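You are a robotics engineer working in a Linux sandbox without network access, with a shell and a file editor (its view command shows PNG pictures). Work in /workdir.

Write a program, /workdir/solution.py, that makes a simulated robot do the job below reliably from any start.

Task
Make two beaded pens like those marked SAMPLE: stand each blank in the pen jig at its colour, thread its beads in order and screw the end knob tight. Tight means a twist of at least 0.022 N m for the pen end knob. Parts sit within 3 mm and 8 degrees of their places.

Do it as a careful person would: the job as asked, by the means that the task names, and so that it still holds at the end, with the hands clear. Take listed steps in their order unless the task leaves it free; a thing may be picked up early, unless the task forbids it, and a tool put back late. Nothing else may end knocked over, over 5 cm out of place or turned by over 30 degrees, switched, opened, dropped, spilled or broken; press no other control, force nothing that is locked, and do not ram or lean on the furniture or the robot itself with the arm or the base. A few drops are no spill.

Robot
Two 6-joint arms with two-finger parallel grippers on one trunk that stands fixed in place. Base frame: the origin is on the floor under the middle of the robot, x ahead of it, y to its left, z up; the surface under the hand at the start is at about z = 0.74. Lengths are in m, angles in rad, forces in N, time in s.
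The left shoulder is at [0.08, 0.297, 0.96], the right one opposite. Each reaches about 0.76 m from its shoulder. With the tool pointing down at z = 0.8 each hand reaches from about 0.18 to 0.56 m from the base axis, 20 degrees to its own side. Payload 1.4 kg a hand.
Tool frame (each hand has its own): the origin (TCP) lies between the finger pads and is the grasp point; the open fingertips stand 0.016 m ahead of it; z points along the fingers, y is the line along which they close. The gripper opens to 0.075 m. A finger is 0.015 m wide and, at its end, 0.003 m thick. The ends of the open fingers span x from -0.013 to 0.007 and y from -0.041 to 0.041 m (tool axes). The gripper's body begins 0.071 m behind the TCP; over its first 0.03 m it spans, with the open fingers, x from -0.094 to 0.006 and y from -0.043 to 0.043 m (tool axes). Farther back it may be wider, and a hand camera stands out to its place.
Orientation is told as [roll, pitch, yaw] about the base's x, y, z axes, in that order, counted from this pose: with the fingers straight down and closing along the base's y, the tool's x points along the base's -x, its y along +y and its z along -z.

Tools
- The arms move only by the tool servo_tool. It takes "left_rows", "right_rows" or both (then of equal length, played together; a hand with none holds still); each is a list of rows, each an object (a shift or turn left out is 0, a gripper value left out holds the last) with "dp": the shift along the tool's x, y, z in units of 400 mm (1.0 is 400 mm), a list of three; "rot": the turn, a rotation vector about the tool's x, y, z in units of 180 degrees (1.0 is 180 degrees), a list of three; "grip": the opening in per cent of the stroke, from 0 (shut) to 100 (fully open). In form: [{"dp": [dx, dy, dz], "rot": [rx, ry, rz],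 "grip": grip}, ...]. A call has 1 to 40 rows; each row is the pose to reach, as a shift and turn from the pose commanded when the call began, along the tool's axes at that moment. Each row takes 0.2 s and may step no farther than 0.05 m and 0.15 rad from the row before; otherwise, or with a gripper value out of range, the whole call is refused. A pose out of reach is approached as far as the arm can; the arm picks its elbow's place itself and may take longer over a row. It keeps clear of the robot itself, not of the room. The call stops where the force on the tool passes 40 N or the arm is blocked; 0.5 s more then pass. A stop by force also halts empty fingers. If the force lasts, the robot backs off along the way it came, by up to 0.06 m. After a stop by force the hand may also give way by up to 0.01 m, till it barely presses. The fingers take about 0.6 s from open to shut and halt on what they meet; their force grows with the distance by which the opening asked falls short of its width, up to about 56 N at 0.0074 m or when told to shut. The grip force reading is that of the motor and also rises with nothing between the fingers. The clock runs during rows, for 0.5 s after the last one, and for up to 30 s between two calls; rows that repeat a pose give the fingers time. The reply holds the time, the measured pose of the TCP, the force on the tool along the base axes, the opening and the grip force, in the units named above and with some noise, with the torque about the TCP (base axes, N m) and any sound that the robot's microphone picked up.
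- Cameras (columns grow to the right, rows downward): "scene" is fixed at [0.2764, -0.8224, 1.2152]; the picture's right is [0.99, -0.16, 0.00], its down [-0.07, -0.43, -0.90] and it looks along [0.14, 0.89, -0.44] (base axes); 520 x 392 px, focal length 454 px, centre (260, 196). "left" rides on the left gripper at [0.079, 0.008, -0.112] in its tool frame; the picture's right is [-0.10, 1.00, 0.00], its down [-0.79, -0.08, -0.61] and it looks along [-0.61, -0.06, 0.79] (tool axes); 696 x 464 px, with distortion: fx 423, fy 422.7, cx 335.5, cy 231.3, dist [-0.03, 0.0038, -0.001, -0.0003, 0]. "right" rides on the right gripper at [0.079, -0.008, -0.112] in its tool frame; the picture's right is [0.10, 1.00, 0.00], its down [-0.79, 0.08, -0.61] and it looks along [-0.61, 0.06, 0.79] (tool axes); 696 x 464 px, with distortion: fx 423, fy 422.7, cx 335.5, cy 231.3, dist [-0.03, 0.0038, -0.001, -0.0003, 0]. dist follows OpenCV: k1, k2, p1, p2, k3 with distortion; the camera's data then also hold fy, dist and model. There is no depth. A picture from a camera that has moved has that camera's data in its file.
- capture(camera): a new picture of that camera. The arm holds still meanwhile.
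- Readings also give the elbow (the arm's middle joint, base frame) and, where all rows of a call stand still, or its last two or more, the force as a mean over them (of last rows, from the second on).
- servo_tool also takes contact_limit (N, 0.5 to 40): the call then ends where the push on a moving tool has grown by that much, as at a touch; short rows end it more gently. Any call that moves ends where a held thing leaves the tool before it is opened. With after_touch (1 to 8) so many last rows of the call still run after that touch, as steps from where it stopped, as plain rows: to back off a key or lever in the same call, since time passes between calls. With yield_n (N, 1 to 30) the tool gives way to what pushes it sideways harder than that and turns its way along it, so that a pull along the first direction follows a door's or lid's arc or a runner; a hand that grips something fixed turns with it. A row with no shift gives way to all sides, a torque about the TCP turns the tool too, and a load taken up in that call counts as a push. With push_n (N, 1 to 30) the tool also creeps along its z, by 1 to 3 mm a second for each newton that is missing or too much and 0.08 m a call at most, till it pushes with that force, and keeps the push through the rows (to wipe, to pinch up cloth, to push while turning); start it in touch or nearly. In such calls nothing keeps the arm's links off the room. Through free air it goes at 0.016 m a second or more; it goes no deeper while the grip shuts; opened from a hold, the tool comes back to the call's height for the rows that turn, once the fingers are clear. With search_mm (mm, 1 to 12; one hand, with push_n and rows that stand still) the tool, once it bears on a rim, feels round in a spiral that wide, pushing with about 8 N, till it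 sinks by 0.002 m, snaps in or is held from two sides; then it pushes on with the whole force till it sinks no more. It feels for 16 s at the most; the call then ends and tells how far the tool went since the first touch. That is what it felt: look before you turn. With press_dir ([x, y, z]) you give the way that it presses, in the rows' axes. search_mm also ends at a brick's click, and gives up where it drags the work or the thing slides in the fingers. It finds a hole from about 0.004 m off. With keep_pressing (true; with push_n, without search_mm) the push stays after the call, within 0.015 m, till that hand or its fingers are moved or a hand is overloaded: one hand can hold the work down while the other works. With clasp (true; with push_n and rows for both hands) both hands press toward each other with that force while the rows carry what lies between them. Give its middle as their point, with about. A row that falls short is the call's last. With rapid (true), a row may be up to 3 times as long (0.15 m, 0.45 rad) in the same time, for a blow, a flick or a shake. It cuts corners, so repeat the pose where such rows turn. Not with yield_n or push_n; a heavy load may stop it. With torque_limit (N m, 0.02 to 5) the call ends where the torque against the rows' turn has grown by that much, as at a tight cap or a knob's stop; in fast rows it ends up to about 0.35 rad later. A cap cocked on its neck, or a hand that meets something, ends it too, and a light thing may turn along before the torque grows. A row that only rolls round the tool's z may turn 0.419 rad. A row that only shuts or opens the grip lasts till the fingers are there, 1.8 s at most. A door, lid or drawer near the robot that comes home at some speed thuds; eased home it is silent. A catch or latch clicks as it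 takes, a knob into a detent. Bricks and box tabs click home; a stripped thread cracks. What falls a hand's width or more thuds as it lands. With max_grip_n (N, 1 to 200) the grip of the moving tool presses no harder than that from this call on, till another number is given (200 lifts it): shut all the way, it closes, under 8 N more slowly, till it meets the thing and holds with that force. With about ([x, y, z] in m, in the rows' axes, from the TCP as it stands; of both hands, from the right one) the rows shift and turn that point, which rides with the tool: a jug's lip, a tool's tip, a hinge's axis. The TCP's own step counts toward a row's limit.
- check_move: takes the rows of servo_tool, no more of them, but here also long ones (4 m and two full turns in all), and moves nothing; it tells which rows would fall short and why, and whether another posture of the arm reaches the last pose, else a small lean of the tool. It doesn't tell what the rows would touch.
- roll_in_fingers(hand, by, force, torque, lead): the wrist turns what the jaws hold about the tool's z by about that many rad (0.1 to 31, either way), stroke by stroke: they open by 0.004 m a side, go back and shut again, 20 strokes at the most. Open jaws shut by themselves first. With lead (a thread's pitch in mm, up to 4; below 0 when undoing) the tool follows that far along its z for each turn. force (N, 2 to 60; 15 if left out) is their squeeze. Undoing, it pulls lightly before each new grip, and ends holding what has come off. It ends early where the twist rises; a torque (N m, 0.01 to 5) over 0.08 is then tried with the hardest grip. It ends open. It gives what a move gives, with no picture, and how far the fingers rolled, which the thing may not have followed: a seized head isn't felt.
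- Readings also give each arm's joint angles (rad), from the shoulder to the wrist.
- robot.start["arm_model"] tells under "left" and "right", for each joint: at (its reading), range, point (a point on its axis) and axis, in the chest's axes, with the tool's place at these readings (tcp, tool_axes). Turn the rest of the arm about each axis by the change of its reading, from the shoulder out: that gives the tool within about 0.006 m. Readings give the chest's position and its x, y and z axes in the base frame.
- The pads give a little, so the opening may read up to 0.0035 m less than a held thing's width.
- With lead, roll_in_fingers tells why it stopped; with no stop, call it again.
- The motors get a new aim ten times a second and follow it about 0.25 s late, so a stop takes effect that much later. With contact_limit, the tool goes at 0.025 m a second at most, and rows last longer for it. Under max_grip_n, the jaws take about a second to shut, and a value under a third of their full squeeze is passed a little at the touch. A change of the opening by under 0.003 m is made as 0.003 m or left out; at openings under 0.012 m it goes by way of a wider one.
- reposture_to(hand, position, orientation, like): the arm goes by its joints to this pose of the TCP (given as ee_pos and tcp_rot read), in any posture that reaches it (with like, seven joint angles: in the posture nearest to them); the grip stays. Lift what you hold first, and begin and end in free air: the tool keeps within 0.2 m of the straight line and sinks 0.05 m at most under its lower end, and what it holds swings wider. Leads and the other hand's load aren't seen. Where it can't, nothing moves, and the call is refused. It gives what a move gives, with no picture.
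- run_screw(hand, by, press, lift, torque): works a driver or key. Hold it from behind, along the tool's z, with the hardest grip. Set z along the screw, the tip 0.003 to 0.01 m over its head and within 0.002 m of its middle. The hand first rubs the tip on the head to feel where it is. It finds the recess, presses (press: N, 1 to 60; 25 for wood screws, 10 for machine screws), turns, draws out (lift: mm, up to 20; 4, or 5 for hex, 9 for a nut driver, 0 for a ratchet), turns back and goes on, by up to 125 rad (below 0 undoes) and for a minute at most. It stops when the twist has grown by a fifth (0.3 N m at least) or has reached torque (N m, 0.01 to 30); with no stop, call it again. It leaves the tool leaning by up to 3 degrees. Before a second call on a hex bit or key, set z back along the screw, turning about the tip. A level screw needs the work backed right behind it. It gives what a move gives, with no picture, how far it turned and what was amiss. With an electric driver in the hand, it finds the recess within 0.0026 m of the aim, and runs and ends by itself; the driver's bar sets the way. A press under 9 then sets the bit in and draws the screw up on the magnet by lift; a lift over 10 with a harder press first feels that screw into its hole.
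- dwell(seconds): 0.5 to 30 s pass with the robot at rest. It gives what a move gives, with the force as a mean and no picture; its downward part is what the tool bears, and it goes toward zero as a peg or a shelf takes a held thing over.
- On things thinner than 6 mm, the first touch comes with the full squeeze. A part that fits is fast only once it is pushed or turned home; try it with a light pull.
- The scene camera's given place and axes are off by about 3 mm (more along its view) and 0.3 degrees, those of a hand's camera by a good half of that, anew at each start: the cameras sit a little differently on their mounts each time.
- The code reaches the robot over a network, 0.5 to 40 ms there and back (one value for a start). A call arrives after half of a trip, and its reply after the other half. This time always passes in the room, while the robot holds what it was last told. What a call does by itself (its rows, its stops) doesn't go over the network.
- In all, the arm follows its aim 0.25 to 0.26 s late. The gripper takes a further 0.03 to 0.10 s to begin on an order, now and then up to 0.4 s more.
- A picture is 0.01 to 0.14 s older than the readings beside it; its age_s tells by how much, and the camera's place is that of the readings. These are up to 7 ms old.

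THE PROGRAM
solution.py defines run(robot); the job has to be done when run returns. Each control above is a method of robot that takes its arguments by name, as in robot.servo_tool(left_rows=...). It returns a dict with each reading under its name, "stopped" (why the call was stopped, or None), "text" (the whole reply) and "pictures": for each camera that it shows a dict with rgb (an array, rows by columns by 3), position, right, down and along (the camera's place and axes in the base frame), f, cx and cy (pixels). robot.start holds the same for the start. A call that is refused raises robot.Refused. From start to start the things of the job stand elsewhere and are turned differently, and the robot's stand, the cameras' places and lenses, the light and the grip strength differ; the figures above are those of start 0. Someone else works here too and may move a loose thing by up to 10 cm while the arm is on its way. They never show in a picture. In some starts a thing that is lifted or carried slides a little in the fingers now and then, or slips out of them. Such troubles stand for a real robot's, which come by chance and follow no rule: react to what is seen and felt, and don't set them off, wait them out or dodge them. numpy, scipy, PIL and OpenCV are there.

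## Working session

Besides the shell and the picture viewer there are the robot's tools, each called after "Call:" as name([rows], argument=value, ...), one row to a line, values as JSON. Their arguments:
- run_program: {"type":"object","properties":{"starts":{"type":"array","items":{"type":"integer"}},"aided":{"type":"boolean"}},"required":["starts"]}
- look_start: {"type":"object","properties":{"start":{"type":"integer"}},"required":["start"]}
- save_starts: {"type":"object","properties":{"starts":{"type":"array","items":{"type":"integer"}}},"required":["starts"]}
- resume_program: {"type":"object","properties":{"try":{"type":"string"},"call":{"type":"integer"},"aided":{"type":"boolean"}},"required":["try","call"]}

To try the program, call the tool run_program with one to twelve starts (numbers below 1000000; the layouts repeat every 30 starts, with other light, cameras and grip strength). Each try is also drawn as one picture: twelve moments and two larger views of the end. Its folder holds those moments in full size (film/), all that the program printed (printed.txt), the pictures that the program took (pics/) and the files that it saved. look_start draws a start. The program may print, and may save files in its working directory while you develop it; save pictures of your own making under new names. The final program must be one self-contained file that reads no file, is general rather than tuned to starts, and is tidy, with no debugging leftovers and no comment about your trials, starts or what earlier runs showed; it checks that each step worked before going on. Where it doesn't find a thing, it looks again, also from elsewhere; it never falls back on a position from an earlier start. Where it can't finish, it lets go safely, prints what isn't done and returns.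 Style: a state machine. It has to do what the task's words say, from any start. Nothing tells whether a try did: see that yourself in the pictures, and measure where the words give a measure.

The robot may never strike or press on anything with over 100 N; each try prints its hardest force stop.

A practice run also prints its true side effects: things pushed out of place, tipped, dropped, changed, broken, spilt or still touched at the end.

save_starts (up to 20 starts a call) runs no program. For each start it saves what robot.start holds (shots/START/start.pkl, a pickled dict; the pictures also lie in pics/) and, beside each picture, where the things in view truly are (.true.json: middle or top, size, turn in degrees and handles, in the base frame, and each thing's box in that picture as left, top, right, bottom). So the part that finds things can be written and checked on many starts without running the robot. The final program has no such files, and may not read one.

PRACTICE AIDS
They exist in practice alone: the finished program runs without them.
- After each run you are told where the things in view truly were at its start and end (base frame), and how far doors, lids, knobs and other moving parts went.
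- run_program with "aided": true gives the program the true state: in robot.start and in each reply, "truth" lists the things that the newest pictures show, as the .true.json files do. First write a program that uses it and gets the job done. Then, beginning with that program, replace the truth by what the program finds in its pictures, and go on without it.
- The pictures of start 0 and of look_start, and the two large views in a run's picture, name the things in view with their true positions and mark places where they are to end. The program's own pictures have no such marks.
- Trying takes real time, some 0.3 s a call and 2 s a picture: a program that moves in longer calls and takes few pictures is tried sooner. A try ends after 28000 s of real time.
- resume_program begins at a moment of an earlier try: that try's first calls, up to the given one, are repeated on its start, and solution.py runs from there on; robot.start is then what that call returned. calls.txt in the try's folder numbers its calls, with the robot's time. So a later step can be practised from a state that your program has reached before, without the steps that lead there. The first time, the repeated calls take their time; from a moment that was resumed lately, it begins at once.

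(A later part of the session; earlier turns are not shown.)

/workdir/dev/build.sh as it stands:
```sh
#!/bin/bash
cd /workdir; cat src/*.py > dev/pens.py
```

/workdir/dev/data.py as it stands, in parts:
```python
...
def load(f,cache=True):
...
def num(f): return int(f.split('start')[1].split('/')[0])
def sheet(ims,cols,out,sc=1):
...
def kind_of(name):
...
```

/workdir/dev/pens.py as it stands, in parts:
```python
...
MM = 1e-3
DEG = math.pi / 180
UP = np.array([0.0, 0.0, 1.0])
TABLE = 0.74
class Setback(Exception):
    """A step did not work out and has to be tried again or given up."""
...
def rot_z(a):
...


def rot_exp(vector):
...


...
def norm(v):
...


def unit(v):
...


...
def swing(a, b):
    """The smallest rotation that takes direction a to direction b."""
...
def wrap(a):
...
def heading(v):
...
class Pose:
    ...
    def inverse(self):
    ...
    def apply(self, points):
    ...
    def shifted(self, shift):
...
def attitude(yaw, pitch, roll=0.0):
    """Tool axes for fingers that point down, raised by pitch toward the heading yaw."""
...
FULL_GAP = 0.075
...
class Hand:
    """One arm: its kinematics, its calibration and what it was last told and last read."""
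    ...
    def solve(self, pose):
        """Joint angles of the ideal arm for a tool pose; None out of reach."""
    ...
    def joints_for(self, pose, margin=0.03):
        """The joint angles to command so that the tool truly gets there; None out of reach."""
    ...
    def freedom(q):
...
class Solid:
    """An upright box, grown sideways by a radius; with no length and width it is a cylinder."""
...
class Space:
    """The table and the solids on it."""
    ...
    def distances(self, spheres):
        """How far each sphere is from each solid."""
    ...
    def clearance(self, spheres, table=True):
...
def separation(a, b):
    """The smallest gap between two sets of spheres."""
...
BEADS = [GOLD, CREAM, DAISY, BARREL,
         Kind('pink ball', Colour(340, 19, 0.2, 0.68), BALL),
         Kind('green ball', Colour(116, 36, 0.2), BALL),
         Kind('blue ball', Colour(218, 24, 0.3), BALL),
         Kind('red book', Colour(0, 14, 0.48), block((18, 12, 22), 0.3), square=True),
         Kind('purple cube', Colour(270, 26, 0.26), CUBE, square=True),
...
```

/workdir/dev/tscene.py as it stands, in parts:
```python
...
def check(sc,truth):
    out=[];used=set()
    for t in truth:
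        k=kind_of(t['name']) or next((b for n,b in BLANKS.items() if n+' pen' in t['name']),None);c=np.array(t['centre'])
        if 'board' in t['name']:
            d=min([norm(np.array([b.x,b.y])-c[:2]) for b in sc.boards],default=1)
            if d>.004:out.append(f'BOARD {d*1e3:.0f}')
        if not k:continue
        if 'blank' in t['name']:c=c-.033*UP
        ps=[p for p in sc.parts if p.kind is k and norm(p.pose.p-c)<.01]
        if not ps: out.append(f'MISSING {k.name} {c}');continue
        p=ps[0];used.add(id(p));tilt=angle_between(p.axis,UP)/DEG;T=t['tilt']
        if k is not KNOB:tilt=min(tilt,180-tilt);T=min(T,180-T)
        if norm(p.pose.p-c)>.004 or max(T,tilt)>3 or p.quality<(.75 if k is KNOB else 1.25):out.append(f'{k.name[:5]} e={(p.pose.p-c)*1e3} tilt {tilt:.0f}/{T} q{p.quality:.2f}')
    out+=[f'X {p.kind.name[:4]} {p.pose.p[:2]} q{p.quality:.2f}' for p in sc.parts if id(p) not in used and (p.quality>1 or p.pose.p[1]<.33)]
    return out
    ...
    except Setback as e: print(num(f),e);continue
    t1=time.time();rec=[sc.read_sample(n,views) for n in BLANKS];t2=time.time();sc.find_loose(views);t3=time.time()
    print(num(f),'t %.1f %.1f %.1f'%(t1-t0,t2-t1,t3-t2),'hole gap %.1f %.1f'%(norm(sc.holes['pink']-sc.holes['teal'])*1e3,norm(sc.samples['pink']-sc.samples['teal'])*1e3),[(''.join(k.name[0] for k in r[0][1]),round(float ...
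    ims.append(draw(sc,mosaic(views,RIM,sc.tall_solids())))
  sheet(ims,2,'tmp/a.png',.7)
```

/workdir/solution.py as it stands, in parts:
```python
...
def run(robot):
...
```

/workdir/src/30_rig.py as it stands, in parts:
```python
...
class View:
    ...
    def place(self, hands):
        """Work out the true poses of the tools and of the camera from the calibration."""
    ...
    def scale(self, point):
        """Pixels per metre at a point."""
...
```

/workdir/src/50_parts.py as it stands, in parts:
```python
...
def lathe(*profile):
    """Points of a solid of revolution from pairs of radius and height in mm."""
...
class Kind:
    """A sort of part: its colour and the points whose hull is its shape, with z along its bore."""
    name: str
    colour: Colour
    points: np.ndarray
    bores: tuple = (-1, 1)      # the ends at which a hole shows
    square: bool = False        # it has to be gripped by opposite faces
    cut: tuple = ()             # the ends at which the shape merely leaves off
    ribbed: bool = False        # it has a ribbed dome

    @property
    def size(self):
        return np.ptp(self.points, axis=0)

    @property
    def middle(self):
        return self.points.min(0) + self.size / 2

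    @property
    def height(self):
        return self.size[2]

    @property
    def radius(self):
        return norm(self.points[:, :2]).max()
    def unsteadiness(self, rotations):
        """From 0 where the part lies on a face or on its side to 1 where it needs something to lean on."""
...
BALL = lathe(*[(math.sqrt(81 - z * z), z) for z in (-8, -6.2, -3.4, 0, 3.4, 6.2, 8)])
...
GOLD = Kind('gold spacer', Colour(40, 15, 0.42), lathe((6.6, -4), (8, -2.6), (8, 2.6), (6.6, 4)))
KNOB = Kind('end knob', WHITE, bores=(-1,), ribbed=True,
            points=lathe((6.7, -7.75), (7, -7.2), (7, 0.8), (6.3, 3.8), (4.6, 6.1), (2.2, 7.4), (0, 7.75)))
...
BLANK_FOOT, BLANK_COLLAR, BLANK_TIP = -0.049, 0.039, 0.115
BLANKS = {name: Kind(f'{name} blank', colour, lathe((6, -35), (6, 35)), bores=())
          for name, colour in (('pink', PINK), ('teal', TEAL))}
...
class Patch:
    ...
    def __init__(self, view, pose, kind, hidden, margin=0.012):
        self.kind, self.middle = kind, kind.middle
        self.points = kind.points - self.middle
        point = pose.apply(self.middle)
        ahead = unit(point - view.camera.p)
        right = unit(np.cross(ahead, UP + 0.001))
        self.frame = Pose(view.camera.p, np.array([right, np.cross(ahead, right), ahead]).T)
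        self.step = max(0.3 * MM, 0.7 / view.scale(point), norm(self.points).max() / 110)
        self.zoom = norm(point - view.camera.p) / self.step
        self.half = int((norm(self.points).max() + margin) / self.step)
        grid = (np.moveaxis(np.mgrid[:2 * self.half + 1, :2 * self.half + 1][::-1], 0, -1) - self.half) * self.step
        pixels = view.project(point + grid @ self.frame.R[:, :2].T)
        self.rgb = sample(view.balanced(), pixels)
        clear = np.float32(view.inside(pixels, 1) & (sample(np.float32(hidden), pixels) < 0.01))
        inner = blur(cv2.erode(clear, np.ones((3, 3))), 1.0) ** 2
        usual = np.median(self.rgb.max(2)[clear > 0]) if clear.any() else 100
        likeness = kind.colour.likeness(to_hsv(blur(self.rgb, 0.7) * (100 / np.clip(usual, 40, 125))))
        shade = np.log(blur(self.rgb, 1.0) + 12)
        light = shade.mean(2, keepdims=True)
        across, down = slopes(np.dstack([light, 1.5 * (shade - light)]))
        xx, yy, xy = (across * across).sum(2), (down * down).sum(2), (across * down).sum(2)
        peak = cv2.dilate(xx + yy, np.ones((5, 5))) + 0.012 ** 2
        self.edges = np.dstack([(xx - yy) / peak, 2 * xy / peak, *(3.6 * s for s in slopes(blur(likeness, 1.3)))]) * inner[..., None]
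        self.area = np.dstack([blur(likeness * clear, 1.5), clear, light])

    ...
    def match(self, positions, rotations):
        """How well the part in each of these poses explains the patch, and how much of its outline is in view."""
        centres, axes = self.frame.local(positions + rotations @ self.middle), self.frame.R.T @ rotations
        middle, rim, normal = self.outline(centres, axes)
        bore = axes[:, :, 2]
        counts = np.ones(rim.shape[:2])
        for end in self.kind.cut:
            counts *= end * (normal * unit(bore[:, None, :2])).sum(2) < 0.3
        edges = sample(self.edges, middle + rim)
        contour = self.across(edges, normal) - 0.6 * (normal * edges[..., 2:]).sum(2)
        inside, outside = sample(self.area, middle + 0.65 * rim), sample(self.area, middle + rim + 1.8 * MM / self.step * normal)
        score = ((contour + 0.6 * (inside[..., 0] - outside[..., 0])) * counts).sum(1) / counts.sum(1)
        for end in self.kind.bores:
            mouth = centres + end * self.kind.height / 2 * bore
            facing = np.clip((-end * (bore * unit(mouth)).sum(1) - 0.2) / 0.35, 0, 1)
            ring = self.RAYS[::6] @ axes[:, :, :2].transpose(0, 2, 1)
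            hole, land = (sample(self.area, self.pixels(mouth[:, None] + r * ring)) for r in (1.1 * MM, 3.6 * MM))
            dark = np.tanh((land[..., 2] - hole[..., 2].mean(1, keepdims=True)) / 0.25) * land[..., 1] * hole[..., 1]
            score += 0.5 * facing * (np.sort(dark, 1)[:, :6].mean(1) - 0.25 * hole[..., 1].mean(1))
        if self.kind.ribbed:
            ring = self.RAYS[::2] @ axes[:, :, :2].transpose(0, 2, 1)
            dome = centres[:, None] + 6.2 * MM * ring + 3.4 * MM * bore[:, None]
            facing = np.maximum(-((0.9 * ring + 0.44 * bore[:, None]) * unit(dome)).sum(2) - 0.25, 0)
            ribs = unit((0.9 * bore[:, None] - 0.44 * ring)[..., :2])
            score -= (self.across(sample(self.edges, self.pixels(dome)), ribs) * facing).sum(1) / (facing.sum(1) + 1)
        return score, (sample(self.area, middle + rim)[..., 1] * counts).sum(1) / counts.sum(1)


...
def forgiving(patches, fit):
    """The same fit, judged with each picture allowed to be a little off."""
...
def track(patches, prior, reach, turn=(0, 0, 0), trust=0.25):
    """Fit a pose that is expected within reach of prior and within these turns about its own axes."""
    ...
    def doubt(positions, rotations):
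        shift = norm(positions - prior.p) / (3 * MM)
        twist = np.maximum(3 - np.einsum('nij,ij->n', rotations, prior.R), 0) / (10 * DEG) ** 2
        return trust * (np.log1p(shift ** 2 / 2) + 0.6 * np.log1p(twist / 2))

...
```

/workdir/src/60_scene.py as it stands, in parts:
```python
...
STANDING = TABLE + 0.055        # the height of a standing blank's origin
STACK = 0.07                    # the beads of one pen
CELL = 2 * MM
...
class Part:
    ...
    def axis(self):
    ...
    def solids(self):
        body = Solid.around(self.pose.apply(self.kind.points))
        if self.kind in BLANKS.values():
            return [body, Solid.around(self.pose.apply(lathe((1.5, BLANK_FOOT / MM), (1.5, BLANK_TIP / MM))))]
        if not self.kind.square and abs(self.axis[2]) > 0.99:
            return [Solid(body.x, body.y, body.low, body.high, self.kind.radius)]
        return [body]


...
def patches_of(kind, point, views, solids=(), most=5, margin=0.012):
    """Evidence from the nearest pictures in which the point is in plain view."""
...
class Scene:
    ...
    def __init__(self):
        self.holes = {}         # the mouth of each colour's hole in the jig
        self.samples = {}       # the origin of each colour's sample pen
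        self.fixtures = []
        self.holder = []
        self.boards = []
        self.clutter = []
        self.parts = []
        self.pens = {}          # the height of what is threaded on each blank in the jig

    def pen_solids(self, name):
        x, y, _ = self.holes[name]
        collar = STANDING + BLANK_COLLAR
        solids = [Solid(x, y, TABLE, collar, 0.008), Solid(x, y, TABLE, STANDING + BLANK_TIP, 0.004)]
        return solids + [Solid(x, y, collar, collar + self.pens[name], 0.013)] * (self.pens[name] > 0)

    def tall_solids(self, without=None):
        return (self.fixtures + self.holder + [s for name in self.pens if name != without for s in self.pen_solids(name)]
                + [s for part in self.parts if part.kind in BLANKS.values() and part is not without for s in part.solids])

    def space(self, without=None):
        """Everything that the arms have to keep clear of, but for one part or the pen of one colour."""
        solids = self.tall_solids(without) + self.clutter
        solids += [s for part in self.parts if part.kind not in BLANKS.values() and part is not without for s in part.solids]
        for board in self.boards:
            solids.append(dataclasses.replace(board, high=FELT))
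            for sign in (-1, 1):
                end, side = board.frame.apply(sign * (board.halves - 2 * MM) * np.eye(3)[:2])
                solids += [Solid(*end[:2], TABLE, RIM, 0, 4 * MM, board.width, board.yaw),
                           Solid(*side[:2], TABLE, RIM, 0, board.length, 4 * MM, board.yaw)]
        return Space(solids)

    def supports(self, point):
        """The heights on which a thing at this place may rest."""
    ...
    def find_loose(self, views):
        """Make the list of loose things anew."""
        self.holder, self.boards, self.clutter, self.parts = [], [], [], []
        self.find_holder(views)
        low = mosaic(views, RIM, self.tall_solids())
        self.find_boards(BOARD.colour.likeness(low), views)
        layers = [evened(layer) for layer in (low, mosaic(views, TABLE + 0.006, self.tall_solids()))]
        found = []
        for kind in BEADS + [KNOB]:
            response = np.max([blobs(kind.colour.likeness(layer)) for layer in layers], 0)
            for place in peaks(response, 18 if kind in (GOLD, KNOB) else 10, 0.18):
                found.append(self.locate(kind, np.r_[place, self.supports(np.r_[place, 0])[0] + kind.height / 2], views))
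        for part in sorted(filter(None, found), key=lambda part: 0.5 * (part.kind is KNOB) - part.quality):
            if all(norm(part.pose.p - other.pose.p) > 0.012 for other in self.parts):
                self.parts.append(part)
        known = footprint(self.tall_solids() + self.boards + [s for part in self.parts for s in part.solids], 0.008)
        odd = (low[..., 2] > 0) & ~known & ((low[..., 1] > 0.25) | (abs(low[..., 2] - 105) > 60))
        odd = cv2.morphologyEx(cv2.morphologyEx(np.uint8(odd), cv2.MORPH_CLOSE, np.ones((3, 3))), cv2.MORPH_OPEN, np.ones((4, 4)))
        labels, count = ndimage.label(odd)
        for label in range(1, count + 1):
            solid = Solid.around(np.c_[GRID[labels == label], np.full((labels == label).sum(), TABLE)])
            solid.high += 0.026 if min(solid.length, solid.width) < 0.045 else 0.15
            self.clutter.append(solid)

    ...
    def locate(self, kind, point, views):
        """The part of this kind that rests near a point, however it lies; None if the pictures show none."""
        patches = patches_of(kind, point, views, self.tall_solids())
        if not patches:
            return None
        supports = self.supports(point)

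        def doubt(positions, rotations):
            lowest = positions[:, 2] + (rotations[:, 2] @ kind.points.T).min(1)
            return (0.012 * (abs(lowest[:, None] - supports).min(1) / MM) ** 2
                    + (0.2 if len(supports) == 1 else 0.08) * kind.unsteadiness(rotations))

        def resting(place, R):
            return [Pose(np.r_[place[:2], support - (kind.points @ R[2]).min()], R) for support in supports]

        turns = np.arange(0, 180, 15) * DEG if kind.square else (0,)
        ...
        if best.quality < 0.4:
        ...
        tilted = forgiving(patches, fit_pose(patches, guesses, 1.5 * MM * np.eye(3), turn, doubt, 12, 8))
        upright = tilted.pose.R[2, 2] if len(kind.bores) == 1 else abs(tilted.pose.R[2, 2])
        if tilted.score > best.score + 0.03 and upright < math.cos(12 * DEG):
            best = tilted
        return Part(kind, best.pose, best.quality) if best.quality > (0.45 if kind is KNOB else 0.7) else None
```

```bash
cd /workdir; python - <<'E'
p='src/60_scene.py';s=open(p).read()
s=s.replace("""        self.pens = {}          # the height of what is threaded on each blank in the jig
""","""        self.pens = {}          # what is threaded on each blank that stands in the jig
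""")
a=s.index("    def pen_solids(");b=s.index("    def tall_solids(")
s=s[:a]+'''    def on_axis(self, name, z):
        return np.r_[self.holes[name][:2], z]

    def stack_top(self, name, count=None):
        """The height up to which a pen is filled by its first so many parts."""
        return STANDING + BLANK_COLLAR + sum(kind.height for kind in self.pens[name][:count])

    def pen_solids(self, name):
        x, y, _ = self.holes[name]
        collar, top = self.stack_top(name, 0), self.stack_top(name) + 0.004 * (KNOB in self.pens[name])
        solids = [Solid(x, y, TABLE, collar, 0.008), Solid(x, y, TABLE, TIP, 0.004)]
        return solids + [Solid(x, y, collar, top, 0.013)] * (top > collar)

'''+s[b:]
s=s.replace("STACK = 0.07 ","TIP = STANDING + BLANK_TIP      # the height of the rod's tip\nSTACK = 0.07 ")
s=s.replace('''    @property
    def solids(self):
        body''','''    @property
    def upright(self):
        return abs(self.axis[2]) > math.cos(12 * DEG)

    @property
    def solids(self):
        body''')
s=s.replace("if self.kind in BLANKS.values():\n            return [body,","if self.kind.blank:\n            return [body,")
s=s.replace("if part.kind in BLANKS.values() and part is not without","if part.kind.blank and part is not without").replace("if part.kind not in BLANKS.values() and part is not without","if not part.kind.blank and part is not without")
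s=s.replace('''        for part in sorted(filter(None, found), key=lambda part: 0.5 * (part.kind is KNOB) - part.quality):''','''        for part in sorted(filter(None, found), key=lambda part: -part.claim):''')
s=s.replace('''    @property
    def upright(self):''','''    @property
    def claim(self):
        """Which of two fits at one place to believe; a knob is so plain that a bead would fit as one too."""
        return self.quality - 0.25 * (self.kind is KNOB)

    @property
    def upright(self):''')
s=s.replace('''        upright = tilted.pose.R[2, 2] if len(kind.bores) == 1 else abs(tilted.pose.R[2, 2])
        if tilted.score > best.score + 0.03 and upright < math.cos(12 * DEG):
            best = tilted
        return Part(kind, best.pose, best.quality) if best.quality > (0.45 if kind is KNOB else 0.7) else None
''','''        if tilted.score > best.score + 0.03 and not Part(kind, tilted.pose).upright:
            best = tilted
        quality = best.quality * min(1.0, 0.55 + 0.25 * best.seen * len(patches))
        return Part(kind, best.pose, quality) if quality > (0.45 if kind is KNOB else 0.7) else None

    def shows_part(self, name, index, views):
        """Whether the pictures show a pen's part where it belongs on the rod; None if they do not show that place."""
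        kind = self.pens[name][index]
        point = self.on_axis(name, self.stack_top(name, index) + kind.height / 2 + 0.003 * (kind is KNOB))
        patches = patches_of(kind, point, views, self.tall_solids(name))
        if not patches:
            return None
        turns = (0, 0, 1.0 * kind.square)
        return forgiving(patches, track(patches, Pose(point, np.eye(3)), 0.006, turns, 0.1)).quality > kind.least
''')
open(p,'w').write(s)
p='src/50_parts.py';s=open(p).read()
s=s.replace('''    ribbed: bool = False        # it has a ribbed dome
''','''    ribbed: bool = False        # it has a ribbed dome
    blank: bool = False
    least: float = 0.55         # a poorer fit than this shows something else
''')
s=s.replace("bores=(-1,), ribbed=True,","bores=(-1,), ribbed=True, least=0.35,")
s=s.replace("lathe((6, -35), (6, 35)), bores=())","lathe((6, -35), (6, 35)), bores=(), blank=True)")
s=s.replace('''        twist = np.maximum(3 - np.einsum('nij,ij->n', rotations, prior.R), 0) / (10 * DEG) ** 2
''','''        twist = (2 - 2 * rotations[:, :, 2] @ prior.R[:, 2]) / (10 * DEG) ** 2
''')
open(p,'w').write(s)
E
cat > src/70_plan.py <<'E'

# ---------------------------------------------------------------- planning

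GRIP = np.array([0.001, 0.0, 0.0095])       # where a held part sits between the pads
PITCHES = np.arange(20, 101, 5) * DEG       # at which the fingers can bring a part to the jig
BLANK_HOLDS = (0.023, 0.062, 0.09)          # on the barrel, and on the rod if that is out of reach
YAW_STEP = 7 * DEG
BACK_OFF = 0.04


def holding(point, R):
    return Pose(point - R @ GRIP, R)


def ahead(R):
    """The level direction in which a tool with these axes faces."""
    return unit(np.cross(R[:, 1], UP))


def headings(hand, pitch, points, space, gap, theirs):
    """The headings from which a hand can bring its grip to these points and back off from the last, each with its merit."""
    radial = heading(points[0] - hand.base)
    found = {}
    for turn in np.arange(-15, 16) * YAW_STEP:
        R = attitude(radial + turn, pitch)
        joints = [hand.joints_for(holding(point, R), 0.1) for point in points]
        if all(q is not None for q in joints):
            spheres = hand.spheres(joints[-1], gap)
            room = min(space.clearance(np.vstack([spheres, spheres - np.r_[BACK_OFF * ahead(R), 0]])),
                       separation(spheres, theirs) - 0.006)
            if room > 0.005:
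                found[radial + turn] = 25 * min(room, 0.02) + 2 * min(0.4, *map(hand.freedom, joints)) - 0.3 * abs(turn)
    return found


def longest_stroke(yaws):
    """The first and the last heading of the longest clockwise run, of at most a third of a turn."""
    runs = [(first, last) for i, last in enumerate(yaws) for steps, first in enumerate(yaws[i:i + 18])
            if first - last < (steps + 0.5) * YAW_STEP]
    return max(runs, key=lambda run: run[0] - run[1] - 0.01 * abs(sum(run) / 2 - np.mean(yaws)), default=(0, 0))


@dataclass
class Grasp:
    hand: Hand
    pose: Pose                  # of the tool, measured from the part's origin along the base axes
    width: float
    end: int                    # the end of the part that goes first
    delivery: np.ndarray        # the tool's axes at the jig; None where the part has to be set down first
    gap: float = FULL_GAP


class Planner:
    """Chooses hands and poses that reach and keep clear of everything."""

    def __init__(self, rig, scene):
        self.rig, self.scene = rig, scene

    def resting(self, hand):
        other = self.rig.other(hand)
        return other.spheres(other.rest, FULL_GAP)

    def delivery(self, hand, pitch, name, kind, hold):
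        """The merit of the best way to bring a part to its pen at this pitch, and the tool's axes; None if there is none."""
        low = STANDING + hold if kind.blank else TIP + kind.height / 2 - (0.004 if kind is KNOB else 0.02)
        points = [self.scene.on_axis(name, low + rise) for rise in (0.075 if kind.blank else 0.045, 0)]
        found = headings(hand, pitch, points, Space(self.scene.tall_solids(name)), 0.036, self.resting(hand))
        if not found:
            return None
        if kind is not KNOB:
            yaw = max(found, key=found.get)
            return found[yaw], attitude(yaw, pitch)
        first, last = longest_stroke(list(found))
        return (min(first - last, 1.6) + 0.3 * found[first], attitude(first, pitch)) if first - last > 0.9 else None

    @staticmethod
    def closing_axes(part):
        """The directions across the bore along which the fingers can close on a part."""
        if part.kind.square:
            axes = [sign * part.pose.R[:, i] for i in (0, 1) for sign in (-1, 1)]
        else:
            flat = unit(np.cross(part.axis, UP + [1e-3, 0, 0]))
            axes = [rot_exp(turn * part.axis) @ flat for turn in np.arange(0, 360, 10) * DEG]
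        return [axis for axis in axes if abs(axis[2]) < 0.45]

    def direct_options(self, part, name):
        """Grasps with which the part can go straight to its pen, each with its merit."""
        deliveries = {}
        for y, end, pitch in itertools.product(self.closing_axes(part), part.kind.bores or (-1,), PITCHES):
            up = -end * part.axis
            R = np.array([np.cross(y, up), y, up]).T @ attitude(0, pitch)
            for hand, hold in itertools.product(self.rig.hands, BLANK_HOLDS if part.kind.blank else (0,)):
                option = self.option(hand, part, R, hold, end)
                if option:
                    key = hand, pitch, name, part.kind, hold
                    if key not in deliveries:
                        deliveries[key] = self.delivery(*key)
                    if deliveries[key]:
                        yield option[0] + deliveries[key][0], dataclasses.replace(option[1], delivery=deliveries[key][1])

    def any_options(self, part):
        """All grasps that may lift the part, each with its merit."""
        axes = self.closing_axes(part)
        if part.kind.points is BALL:
            axes = [rot_z(turn)[:, 1] for turn in np.arange(0, 360, 15) * DEG]
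        elif abs(part.axis[2]) < 0.6 and not part.kind.blank:
            axes += [part.axis, -part.axis]
        for y, pitch, hand in itertools.product(axes, np.arange(-30, 61, 5) * DEG, self.rig.hands):
            forward = unit(np.cross(y, UP))
            option = self.option(hand, part, np.array([forward, y, np.cross(forward, y)]).T @ attitude(0, pitch), 0, -1)
            if option:
                yield option

    def option(self, hand, part, R, hold, end):
        """A grasp and its merit, if it is within reach."""
        pose = holding(hold * part.axis, R)
        q = hand.solve(pose.shifted(part.pose.p)) if R[2, 2] < -0.15 else None
        if q is None or hand.freedom(q) < 0.08:
            return None
        on_rod = hold > BLANK_COLLAR
        width = 0.003 if on_rod else np.ptp(part.kind.points @ part.pose.R.T @ R[:, 1])
        pitch = math.atan2(R[:, 2] @ ahead(R), -R[2, 2])
        merit = (2 * min(hand.freedom(q), 0.35) - 0.5 * abs(pitch - (1.0 if part.kind.blank and part.upright else 0.45))
                 - 0.15 * abs(wrap(heading(ahead(R)) - heading(part.pose.p - hand.base))) - 2 * abs(R[2, 1]) - 15 * hold)
        return merit, Grasp(hand, pose, width, end, None)

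    def fit_in(self, grasp, part, space, slack, stretch):
        """The grasp, raised till the open fingers have slack all round; None if they would lose their hold first."""
        hand, R = grasp.hand, grasp.pose.R
        corners = part.kind.points @ part.pose.R.T
        reach = corners @ R[:, 1]
        most = 2 * MM if part.kind.blank else corners[reach > reach.max() - 0.5 * MM, 2].max() + stretch
        gap = grasp.width + 2 * slack + (0.016 if part.kind.blank else 0.004)
        floor = self.scene.supports(part.pose.p)
        lowest = part.pose.p[2] + corners[:, 2].min()
        origin = part.pose.p + UP * (0 if part.kind.blank else floor[np.argmin(abs(floor - lowest))] - lowest)
        joints = [hand.joints_for(grasp.pose.shifted(origin + rise * UP), 0.06) for rise in (0, lift_of(part))]
        if any(q is None for q in joints):
            return None
        spheres = hand.spheres(joints[0], gap)
        spheres[:, 3] += 4 * MM * (spheres[:, 3] > 0.0095)
        if separation(spheres, self.resting(hand)) < 0.02:
            return None
        spheres = spheres[(space.distances(spheres).min(1) < 0.008) | (spheres[:, 2] - spheres[:, 3] < TABLE + 0.002)]
        shaken = np.vstack([spheres + np.r_[slack * rot_z(turn) @ ahead(R), 0] for turn in np.arange(4) * 90 * DEG])
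        for rise in np.arange(MM, most + 1e-6, 0.8 * MM):
            if not len(shaken) or space.clearance(shaken + [0, 0, rise, 0]) > 0.4 * MM:
                return dataclasses.replace(grasp, pose=grasp.pose.shifted(rise * UP), gap=gap)
        return None

    def in_sight(self, grasp, part):
        eye = (grasp.pose @ grasp.hand.mount).p + 0.02 * UP
        beam = np.c_[part.pose.p + np.linspace(0.2, 0.9, 15)[:, None] * eye, np.full(15, 0.004)]
        return Space(self.scene.tall_solids(part)).clearance(beam, False) > 0

    def grasp(self, part, name, direct_only=False):
        """The best grasp of a part; a roomy one that needs a second grasp is preferred to a very tight direct one."""
        space = self.scene.space(part)
        ranked = {}
        for direct, slack, stretch in ((1, 5, 3), (1, 3, 3), (0, 4, 3), (1, 1.5, 4.5), (0, 1.5, 4.5), (1, 0.3, 6), (0, 0.3, 6)):
            if not direct and (direct_only or part.kind.blank and part.upright):
                continue
            if direct not in ranked:
                options = self.direct_options(part, name) if direct else self.any_options(part)
                ranked[direct] = [grasp for _, grasp in
                                  sorted(options, key=lambda option: -option[0] - 0.8 * self.in_sight(option[1], part))]
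            for grasp in ranked[direct]:
                grasp = self.fit_in(grasp, part, space, slack * MM, stretch * MM)
                if grasp:
                    return grasp
        return None

    def set_down(self, hand, held, name):
        """A tool pose that rests the held part on a free spot, if possible so that it can go to its pen from there."""
        space = self.scene.space()
        spots = np.array([(x, y, TABLE + 0.002, 0) for x in np.arange(0.27, 0.46, 0.015) for y in np.arange(-0.2, 0.21, 0.02)])
        worth = np.minimum(space.distances(spots).min(1), 0.06) - 0.15 * norm(spots[:, :2] - [0.35, 0])
        tool = hand.pose
        part = tool @ held.pose
        options = []
        for up in [UP] + [sign * part.R[:, i] for sign in (-1, 1) for i in ((0, 1, 2) if held.kind.square else (2,))]:
            for spot, turn in itertools.product(spots[np.argsort(-worth)[:30:6], :2], np.arange(0, 360, 20) * DEG):
                R = rot_z(turn) @ swing(up, UP) @ part.R
                placed = Part(held.kind, Pose(np.r_[spot, TABLE - (held.kind.points @ R[2]).min()], R))
                pose = placed.pose @ held.pose.inverse()
                joints = [hand.joints_for(pose.shifted(rise * UP), 0.1) for rise in (0.004, 0.06)]
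                if all(q is not None for q in joints) and not (held.kind.blank and placed.upright):
                    spheres = hand.spheres(joints[0], 0.04)[:-len(hand.load) or None]
                    room = min(space.clearance(spheres, False), separation(spheres, self.resting(hand)) - 0.02)
                    if room > 0.006 and space.clearance(spheres) > 0:
                        merit = (placed.upright - 2 * held.kind.unsteadiness(R[None])[0] + 20 * min(room, 0.03)
                                 + min(hand.freedom(joints[0]), 0.4))
                        options.append((merit, pose, placed))
        if not options:
            raise Setback(f'no free spot for the {held.kind.name}')
        options.sort(key=lambda option: -option[0])
        good = (option for option in options[:36:3] if self.grasp(option[2], name, direct_only=True))
        return next(good, options[0])[1:]

    def screwing(self, name):
        """The hand that turns the knob, its pitch and stroke, and the pose in which the other holds the barrel."""
        space = Space(self.scene.tall_solids(name))
        knob = [self.scene.on_axis(name, TIP + rise) for rise in (0.035, 0.002)]
        barrel = self.scene.on_axis(name, STANDING + 0.021)
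        options = []
        for worker, pitch in itertools.product(self.rig.hands, np.array([65, 75]) * DEG):
            holder = self.rig.other(worker)
            holds = headings(holder, pitch, [barrel], space, 0.034, self.resting(holder))
            for yaw in sorted(holds, key=holds.get)[::-1][:8:2]:
                hold = holding(barrel - 0.003 * ahead(attitude(yaw, pitch)) * -1, attitude(yaw, pitch))
                q = holder.joints_for(hold)
                if q is None:
                    continue
                for slope in np.array([25, 35, 45, 60]) * DEG:
                    first, last = longest_stroke(list(headings(worker, slope, knob, space, 0.03, holder.spheres(q, 0.034))))
                    options.append((first - last + 0.5 * holds[yaw] - 0.4 * abs(slope - 0.6), worker, slope, first, last, hold))
        options = [option for option in options if option[3] - option[4] > 0.5]
        if not options:
            raise Setback(f'no room to screw the {name} pen tight')
        return max(options, key=lambda option: option[0])[1:]


def lift_of(part):
    """How far a part is raised to get it clear of its place."""
    return 0.075 if part.kind.blank else 0.05
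E
sed -i 's/barrel - 0.003 \* ahead(attitude(yaw, pitch)) \* -1/barrel + 0.003 * ahead(attitude(yaw, pitch))/' src/70_plan.py
sh dev/build.sh
cat > dev/tplan.py <<'E'
import sys;sys.path.insert(0,'/workdir/dev')
from data import *
import json,time
def truth_of(n):
    T={}
    for g in glob.glob(f'/workdir/shots/{n}/pics/*true.json'):
        t=json.load(open(g))
        for x in (t if isinstance(t,list) else t['things']): T[(x['name'],tuple(x['centre']))]=x
    return list(T.values())
if __name__=='__main__':
    for n in map(int,sys.argv[1:]):
        print(n,[(t['name'],t['centre'],t['yaw'],t['size']) for t in truth_of(n) if not kind_of(t['name'])])
E
python dev/tplan.py 3 | cut -c1-1500
```

```text
3 [('pink pen blank', [0.666, 0.026, 0.827], -75.0, [0.012, 0.012, 0.164]), ('teal pen blank', [0.65, 0.084, 0.827], -75.0, [0.012, 0.012, 0.164]), ('bead board', [0.429, 0.084, 0.746], -105.0, [0.18, 0.095, 0.012])]
```

```bash
cd /workdir; sed -i 's/rec=\[sc.read_sample(n,views) for n in BLANKS\]/rec={n:sc.read_sample(n,views) for n in BLANKS}/; s/\[(.".join(k.name\[0\] for k in r\[0\]\[1\]),round(float(r\[0\]\[0\]-r\[1\]\[0\]),2)) for r in rec\]/0/' dev/tscene.py; python - <<'E'
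p='/workdir/dev/tscene.py';s=open(p).read()
a=s.index("    print(num(f),'t %.1f");b=s.index("    ims.append(draw")
s=s[:a]+"""    print(num(f),[''.join(k.name[0] for k in r) for r in rec.values()],len(sc.boards),check(sc,truth))
    def plain(p): return (p.kind.name,p.pose,p.quality)
    parts=sc.parts;sc.parts=[];pickle.dump((sc,[plain(p) for p in parts]),open(f'/workdir/tmp/scene{num(f)}.pkl','wb'));sc.parts=parts
"""+s[b:]
s=s.replace("p.quality<(.75 if k is KNOB else 1.25)","p.quality<(.75 if k is KNOB else .85 if k.blank else 1.15)")
s=s.replace("sheet(ims,2,'tmp/a.png',.7)","sheet(ims,2,f'tmp/a{sys.argv[1]}.png',.7)")
open(p,'w').write(s)
E
cat > dev/tplan.py <<'E'
import sys;sys.path.insert(0,'/workdir/dev')
from data import *
import time
KINDS={k.name:k for k in BEADS+[KNOB]+list(BLANKS.values())}
REC={'pink':['cream ball','gold spacer','red book','gold spacer','pink ball','end knob'],'teal':['purple cube','yellow daisy','white barrel','gold spacer','green ball','end knob']}
class R:
    def __init__(s): s.hands=[Hand(n,np.array([0,0,.96])) for n in('left','right')]
    def other(s,h): return s.hands[1] if h is s.hands[0] else s.hands[0]
def desc(g):
    if g is None: return 'NONE'
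    def yp(R): return f'{heading(ahead(R))/DEG:.0f}/{math.atan2(R[:,2]@ahead(R),-R[2,2])/DEG:.0f}'
    return f'{g.hand.name[0]}{yp(g.pose.R)} g{(g.gap-g.width)*1e3:.0f} z{g.pose.apply(GRIP)[2]*1e3:.0f}>'+('RELAY' if g.delivery is None else yp(g.delivery))
if __name__=='__main__':
  for n in sys.argv[1:]:
    sc,parts=pickle.load(open(f'/workdir/tmp/scene{n}.pkl','rb'));sc.parts=[Part(KINDS[k],p,q) for k,p,q in parts];rig=R();pl=Planner(rig,sc);out=[];t0=time.time()
    for name,k in [(n_,n_+' blank') for n_ in BLANKS]+[(n_,k) for n_ in REC for k in REC[n_]]:
        c=[p for p in sc.parts if p.kind.name==k]
        if not c: out.append(k+' missing');continue
        p=max(c,key=lambda p:p.quality);g=pl.grasp(p,name);out.append(k.split()[0][:4]+':'+desc(g));sc.parts.remove(p)
        if 'blank' in k: sc.pens[name]=[]
        else: sc.pens[name].append(p.kind)
        if k=='end knob':
            w,sl,a,b,h=pl.screwing(name);out.append(f'[{w.name[0]} p{sl/DEG:.0f} {a/DEG:.0f}..{b/DEG:.0f} hold {heading(ahead(h.R))/DEG:.0f}]')
    print(n,'y%.2f'%sc.holes['pink'][1],'t%.0f'%(time.time()-t0),' | '.join(out))
E
(python dev/tscene.py 0 1 2 5 8 10 > tmp/o1.txt &  python dev/tscene.py 11 16 17 18 22 28 > tmp/o2.txt; wait); cut -c1-400 tmp/o1.txt tmp/o2.txt; (python dev/tplan.py 0 1 2 5 8 10 > tmp/o1.txt 2>&1 &  python dev/tplan.py 11 16 17 18 22 28 > tmp/o2.txt 2>&1; wait); cat tmp/o1.txt tmp/o2.txt
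```

```text
0 ['cgrgp', 'pywgg'] 2 ['end k e=[-1.33  3.58  0.36] tilt 82/0 q0.80', 'end k e=[-0.78  2.16  0.38] tilt 77/0 q0.96', 'X gold [0.57 0.46] q1.05']
1 ['cgrgp', 'pywgg'] 2 ['cream e=[-0.33  0.35  0.02] tilt 32/38 q2.10', 'end k e=[ 0.77 -0.29 -0.59] tilt 90/0 q0.67', 'end k e=[-1.29  0.56 -1.65] tilt 89/0 q0.82', 'X end  [ 0.49 -0.01] q0.65']
2 ['cgrgp', 'pywgg'] 2 ['purpl e=[-1.36  2.08 -0.56] tilt 39/40 q1.60', 'end k e=[ 2.4   2.68 -0.45] tilt 90/0 q0.82', 'end k e=[ 2.2   1.92 -0.8 ] tilt 90/0 q0.87', 'X end  [ 0.64 -0.34] q0.93']
5 ['cgrgp', 'pywgg'] 2 ['red b e=[0.28 0.6  0.51] tilt 87/90 q1.18', 'end k e=[ 0.82  0.79 -0.06] tilt 86/0 q0.86', 'end k e=[2.17 0.62 0.05] tilt 90/0 q0.92', 'X end  [ 0.49 -0.17] q0.46']
8 ['cgrgp', 'pywgg'] 2 ['cream e=[-0.77 -1.2  -1.84] tilt 53/59 q2.08', 'yello e=[-2.23 -2.02 -2.71] tilt 0/0 q1.90', 'end k e=[ 0.59  2.18 -0.45] tilt 85/0 q0.90', 'end k e=[1.68 2.12 0.71] tilt 80/0 q0.85']
10 ['cgrgp', 'pywgg'] 2 ['MISSING end knob [0.49 0.22 0.75]', 'end k e=[ 1.17 -0.03  0.23] tilt 89/0 q0.99', 'X whit [0.49 0.22] q0.86', 'X end  [ 0.64 -0.13] q0.55']
11 ['cgrgp', 'pywgg'] 2 ['cream e=[-1.06  0.11 -1.6 ] tilt 80/80 q1.85', 'red b e=[-1.71 -0.26  1.48] tilt 88/90 q1.55', 'end k e=[0.47 2.69 1.22] tilt 83/0 q0.83', 'end k e=[0.06 1.56 1.59] tilt 77/0 q0.91', 'X end  [ 0.71 -0.25] q0.67']
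16 ['cgrgp', 'pywgg'] 2 ['gold  e=[-0.01 -0.05  0.83] tilt 56/58 q1.36', 'end k e=[ 2.59  1.11 -0.44] tilt 86/0 q0.78', 'end k e=[-0.44 -0.23  0.84] tilt 81/0 q0.96']
17 ['cgrgp', 'pywgg'] 2 ['purpl e=[-0.89 -1.39  0.05] tilt 90/90 q1.56', 'white e=[-1.82 -2.01  2.95] tilt 0/0 q1.83', 'end k e=[-0.77 -1.07 -0.02] tilt 89/0 q0.93', 'end k e=[ 0.17 -0.54  0.55] tilt 85/0 q0.93', 'X yell [0.6  0.29] q0.74', 'X yell [0.58 0.29] q0.72', 'X end  [0.7  0.32] q0.61']
18 ['cgrgp', 'pywgg'] 2 ['gold  e=[-2.84  1.14 -2.37] tilt 0/29 q1.41', 'white e=[-1.57  1.2   0.11] tilt 90/85 q1.52', 'end k e=[-0.38  0.75 -1.19] tilt 90/0 q0.83', 'end k e=[ 0.53 -0.08  0.95] tilt 87/0 q1.05', 'X whit [ 0.64 -0.34] q0.74']
22 ['cgrgp', 'pywgg'] 2 ['teal  e=[-5.38  2.34 -0.93] tilt 0/0 q1.21', 'end k e=[-1.01  0.15 -0.01] tilt 90/90 q1.09', 'end k e=[-1.44  0.8   0.7 ] tilt 82/0 q0.91', 'X end  [ 0.64 -0.18] q0.58']
28 ['cgrgp', 'pywgg'] 2 ['end k e=[ 1.16 -1.09 -0.37] tilt 90/90 q1.06', 'end k e=[ 1.98  0.04 -0.71] tilt 90/0 q0.86', 'X gold [0.58 0.29] q0.70', 'X end  [0.7  0.32] q0.72']
Traceback (most recent call last):
  File "/workdir/dev/tplan.py", line 19, in <module>
    p=max(c,key=lambda p:p.quality);g=pl.grasp(p,name);out.append(k.split()[0][:4]+':'+desc(g));sc.parts.remove(p)
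                                      ~~~~~~~~^^^^^^^^
  File "/workdir/dev/pens.py", line 1475, in grasp
    space = self.scene.space(part)
  File "/workdir/dev/pens.py", line 1159, in space
    solids = self.tall_solids(without) + self.clutter
             ~~~~~~~~~~~~~~~~^^^^^^^^^
  File "/workdir/dev/pens.py", line 1154, in tall_solids
    return (self.fixtures + self.holder + [s for name in self.pens if name != without for s in self.pen_solids(name)]
                                                                                               ~~~~~~~~~~~~~~~^^^^^^
  File "/workdir/dev/pens.py", line 1151, in pen_solids
    return solids + [Solid(x, y, collar, top, 0.013)] * (top > collar)
                    ~~~~~~~~~~~~~~~~~~~~~~~~~~~~~~~~~~^~~~~~~~~~~~~~~~
TypeError: can't multiply sequence by non-int of type 'numpy.bool'
Traceback (most recent call last):
  File "/workdir/dev/tplan.py", line 19, in <module>
    p=max(c,key=lambda p:p.quality);g=pl.grasp(p,name);out.append(k.split()[0][:4]+':'+desc(g));sc.parts.remove(p)
                                      ~~~~~~~~^^^^^^^^
  File "/workdir/dev/pens.py", line 1475, in grasp
    space = self.scene.space(part)
  File "/workdir/dev/pens.py", line 1159, in space
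    solids = self.tall_solids(without) + self.clutter
             ~~~~~~~~~~~~~~~~^^^^^^^^^
  File "/workdir/dev/pens.py", line 1154, in tall_solids
    return (self.fixtures + self.holder + [s for name in self.pens if name != without for s in self.pen_solids(name)]
                                                                                               ~~~~~~~~~~~~~~~^^^^^^
  File "/workdir/dev/pens.py", line 1151, in pen_solids
    return solids + [Solid(x, y, collar, top, 0.013)] * (top > collar)
                    ~~~~~~~~~~~~~~~~~~~~~~~~~~~~~~~~~~^~~~~~~~~~~~~~~~
TypeError: can't multiply sequence by non-int of type 'numpy.bool'
```

```bash
cd /workdir; python - <<'E'
p='src/50_parts.py';s=open(p).read()
s=s.replace("        if self.kind.ribbed:\n","        if self.kind.ribbed and self.close:\n")
s=s.replace("        self.step = max(0.3 * MM,","        self.close = view.scale(point) > 2.4 / MM\n        self.step = max(0.3 * MM,")
open(p,'w').write(s)
p='src/60_scene.py';s=open(p).read()
s=s.replace("* (top > collar)","* bool(self.pens[name])")
open(p,'w').write(s)
E
sh dev/build.sh
(python dev/tscene.py 0 1 2 5 8 10 > tmp/o1.txt &  python dev/tscene.py 11 16 17 18 22 28 > tmp/o2.txt; wait); grep -ho "^[0-9]* \|'[^']*end [^']*'" tmp/o1.txt tmp/o2.txt | tr '\n' ' '; echo; (python dev/tplan.py 0 1 2 5 8 10 > tmp/o1.txt 2>&1 &  python dev/tplan.py 11 16 17 18 22 28 > tmp/o2.txt 2>&1; wait); cat tmp/o1.txt tmp/o2.txt
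```

```text
0  1  'end k e=[-1.68  0.5  -0.33] tilt 0/0 q0.73' 'X end  [ 0.49 -0.01] q0.64' 2  'X end  [ 0.64 -0.34] q0.69' 5  'X end  [ 0.49 -0.17] q0.49' 8  'end k e=[0.82 1.19 0.78] tilt 0/0 q0.74' 10  'MISSING end knob [0.49 0.22 0.75]' 11  'X end  [ 0.71 -0.24] q0.65' 16  17  'X end  [0.7  0.32] q0.54' 18  'end k e=[-3.87  1.25 -1.12] tilt 0/0 q0.75' 22  'end k e=[1.04 1.07 1.1 ] tilt 0/90 q0.98' 'X end  [ 0.64 -0.18] q0.47' 28  'end k e=[-0.46 -0.15 -1.39] tilt 90/90 q1.02' 'X end  [0.7  0.32] q0.66' 
0 y-0.00 t9 pink:l10/55 g26 z24>-35/55 | teal:r40/70 g26 z24>27/70 | crea:r0/25 g14 z1>34/25 | gold:r20/25 g14 z4>34/25 | red:l5/25 g14 z1>-35/25 | gold:r30/30 g14 z4>34/30 | pink:l-40/30 g14 z1>-35/30 | end:r50/40 g14 z1>90/40 | [r p35 90..-22 hold -35] | purp:r93/30 g14 z4>27/30 | yell:r-10/25 g14 z3>27/25 | whit:r20/25 g14 z1>27/25 | gold:r0/25 g14 z4>27/25 | gree:l-20/35 g14 z1>-20/35 | end:r60/45 g14 z3>83/45 | [r p35 97..-22 hold -20]
1 y-0.06 t9 pink:r30/55 g26 z24>29/55 | teal:r20/55 g26 z24>22/55 | crea:r50/52 g14 z1>29/20 | gold:r0/25 g14 z4>29/25 | red:r39/35 g14 z1>29/35 | gold:r60/30 g14 z4>29/30 | pink:l-40/40 g14 z1>-39/40 | end:r50/35 g14 z1>85/35 | [r p35 85..-34 hold -39] | purp:r2/25 g14 z1>22/25 | yell:r-10/25 g14 z3>22/25 | whit:r10/25 g14 z1>22/25 | gold:r0/45 g14 z5>22/45 | gree:r40/25 g14 z1>22/25 | end:r40/30 g14 z1>78/30 | [r p25 78..-41 hold -16]
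2 y-0.05 t9 pink:r30/55 g26 z24>29/55 | teal:r30/55 g26 z24>22/55 | crea:r0/25 g14 z1>29/25 | gold:r20/25 g14 z4>29/25 | red:l-6/35 g14 z1>-39/35 | gold:r-10/25 g14 z4>29/25 | pink:r40/25 g14 z1>29/25 | end:r50/35 g14 z2>85/35 | [r p35 85..-34 hold -39] | purp:r29/32 g14 z3>22/65 | yell:r-20/25 g14 z3>22/25 | whit:r0/25 g14 z1>22/25 | gold:r40/25 g14 z4>22/25 | gree:r50/20 g14 z3>22/20 | end:r50/45 g14 z2>78/45 | [r p25 78..-41 hold -16]
5 y-0.05 t9 pink:r30/60 g26 z24>29/60 | teal:r30/60 g26 z24>22/60 | crea:r0/25 g14 z1>29/25 | gold:r10/40 g14 z4>29/40 | red:l-30/2 g14 z1>-81/95 | gold:r-20/25 g14 z4>29/25 | pink:r40/25 g14 z1>29/25 | end:r40/35 g14 z2>85/35 | [r p35 85..-34 hold -39] | purp:r71/25 g14 z4>22/25 | yell:r-10/30 g14 z3>22/30 | whit:r10/25 g14 z1>22/25 | gold:r0/25 g14 z4>22/25 | gree:r0/45 g14 z1>22/45 | end:l-10/25 g12 z3>RELAY | [r p25 78..-41 hold -16]
8 y-0.06 t10 pink:l-20/55 g26 z24>-39/55 | teal:r40/70 g26 z24>22/70 | crea:r0/25 g12 z1>RELAY | gold:r-60/50 g14 z5>29/50 | red:l21/35 g14 z1>-39/35 | gold:r-20/30 g14 z5>29/30 | pink:r40/25 g14 z1>29/25 | end:l-60/45 g14 z3>10/45 | [r p35 85..-34 hold -39] | purp:r23/35 g14 z1>22/35 | yell:r-10/25 g14 z3>22/25 | whit:r20/25 g14 z2>22/25 | gold:r10/25 g14 z4>22/25 | gree:r60/45 g14 z1>22/45 | end:r50/30 g14 z1>78/30 | [r p25 78..-41 hold -16]
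10 y-0.01 t9 pink:r30/55 g26 z24>34/55 | teal:r50/65 g26 z24>27/65 | crea:r0/25 g14 z1>34/25 | gold:r10/25 g14 z4>34/25 | red:l-26/25 g14 z1>-35/25 | gold:r-10/25 g14 z4>34/25 | pink:l-40/25 g14 z1>-35/25 | end:l-20/35 g14 z1>14/35 | [r p35 90..-22 hold -35] | purp:r77/30 g14 z4>27/30 | yell:r-10/25 g14 z3>27/25 | whit:r20/25 g14 z2>27/25 | gold:r10/25 g14 z4>27/25 | gree:r40/25 g14 z1>27/25 | end:NONE | [r p35 97..-22 hold -20]
11 y-0.01 t10 pink:l-30/60 g26 z24>-35/60 | teal:r50/55 g26 z24>27/55 | crea:r-32/-15 g14 z1>6/85 | gold:r10/25 g14 z4>34/25 | red:l-83/-12 g14 z11>-35/80 | gold:r20/25 g14 z4>34/25 | pink:l-20/25 g14 z1>-35/25 | end:l-30/35 g14 z1>14/35 | [r p35 90..-22 hold -35] | purp:r11/25 g14 z1>27/25 | yell:r10/25 g14 z3>27/25 | whit:r20/25 g14 z1>27/25 | gold:r20/45 g14 z5>27/45 | gree:l-100/40 g14 z1>-13/40 | end:r60/35 g14 z3>83/35 | [r p35 97..-22 hold -20]
16 y-0.01 t12 pink:r30/55 g26 z24>34/55 | teal:r50/70 g26 z24>27/70 | crea:r10/25 g14 z1>34/25 | gold:r20/25 g14 z4>34/25 | red:l4/25 g14 z1>-35/25 | gold:r90/25 g14 z5>34/25 | pink:r40/25 g14 z1>34/25 | end:l-40/35 g14 z1>14/35 | [r p35 90..-22 hold -35] | purp:r-5/50 g14 z6>27/50 | yell:r-10/25 g14 z3>27/25 | whit:r70/25 g14 z1>27/25 | gold:r20/25 g5 z10>RELAY | gree:l-90/50 g10 z1>-13/50 | end:r60/50 g14 z2>83/50 | [r p35 97..-22 hold -20]
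17 y-0.11 t8 pink:r20/55 g26 z24>24/55 | teal:r30/65 g26 z24>16/65 | crea:r-20/25 g14 z1>24/25 | gold:r-20/25 g14 z4>24/25 | red:r13/25 g14 z1>24/25 | gold:r40/25 g14 z4>24/25 | pink:r40/25 g14 z1>24/25 | end:r70/30 g14 z3>80/30 | [r p35 80..-39 hold -43] | purp:l36/5 g10 z1>-12/95 | yell:r-20/25 g14 z3>16/25 | whit:r30/25 g14 z1>16/25 | gold:r0/25 g14 z4>16/25 | gree:r40/25 g14 z1>16/25 | end:r50/30 g14 z1>72/30 | [r p25 79..-40 hold -12]
18 y-0.05 t23 pink:r30/55 g26 z24>29/55 | teal:r30/65 g26 z24>22/65 | crea:r-10/25 g14 z1>29/25 | gold:r-60/25 g14 z5>29/25 | red:l-8/35 g14 z1>-39/35 | gold:l-70/30 g14 z4>-39/30 | pink:r50/25 g14 z1>29/25 | end:r40/35 g14 z1>85/35 | [r p35 85..-34 hold -39] | purp:r80/30 g14 z4>22/30 | yell:r-10/25 g14 z3>22/25 | whit:NONE | gold:r-70/-5 g7 z7>RELAY | gree:r30/30 g14 z1>22/30 | end:r40/40 g14 z1>78/40 | [r p25 78..-41 hold -16]
22 y-0.05 t10 pink:r30/55 g26 z24>29/55 | teal:r30/55 g26 z24>22/55 | crea:r-10/25 g14 z1>29/25 | gold:r0/25 g14 z4>29/25 | red:l13/35 g14 z1>-39/35 | gold:r0/30 g14 z4>29/30 | pink:l-40/35 g14 z1>-39/35 | end:l-10/45 g14 z1>10/45 | [r p35 85..-34 hold -39] | purp:r15/30 g14 z1>22/30 | yell:r-20/25 g14 z7>22/25 | whit:r20/25 g14 z1>22/25 | gold:r10/25 g14 z4>22/25 | gree:r40/25 g14 z1>22/25 | end:r50/30 g14 z1>78/30 | [r p25 78..-41 hold -9]
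28 y-0.11 t9 pink:l-30/55 g26 z24>-43/55 | teal:r30/60 g26 z24>16/60 | crea:r-10/25 g14 z1>24/25 | gold:r20/25 g14 z4>24/25 | red:r27/35 g14 z1>24/35 | gold:r0/25 g14 z4>24/25 | pink:r40/25 g14 z1>24/25 | end:l-24/25 g12 z1>RELAY | [r p35 80..-39 hold -43] | purp:r20/30 g14 z1>16/30 | yell:r-20/25 g14 z3>16/25 | whit:r0/25 g14 z1>16/25 | gold:r-10/25 g14 z4>16/25 | gree:l-15/50 g12 z1>RELAY | end:r40/30 g14 z1>72/30 | [r p25 79..-40 hold -12]
```

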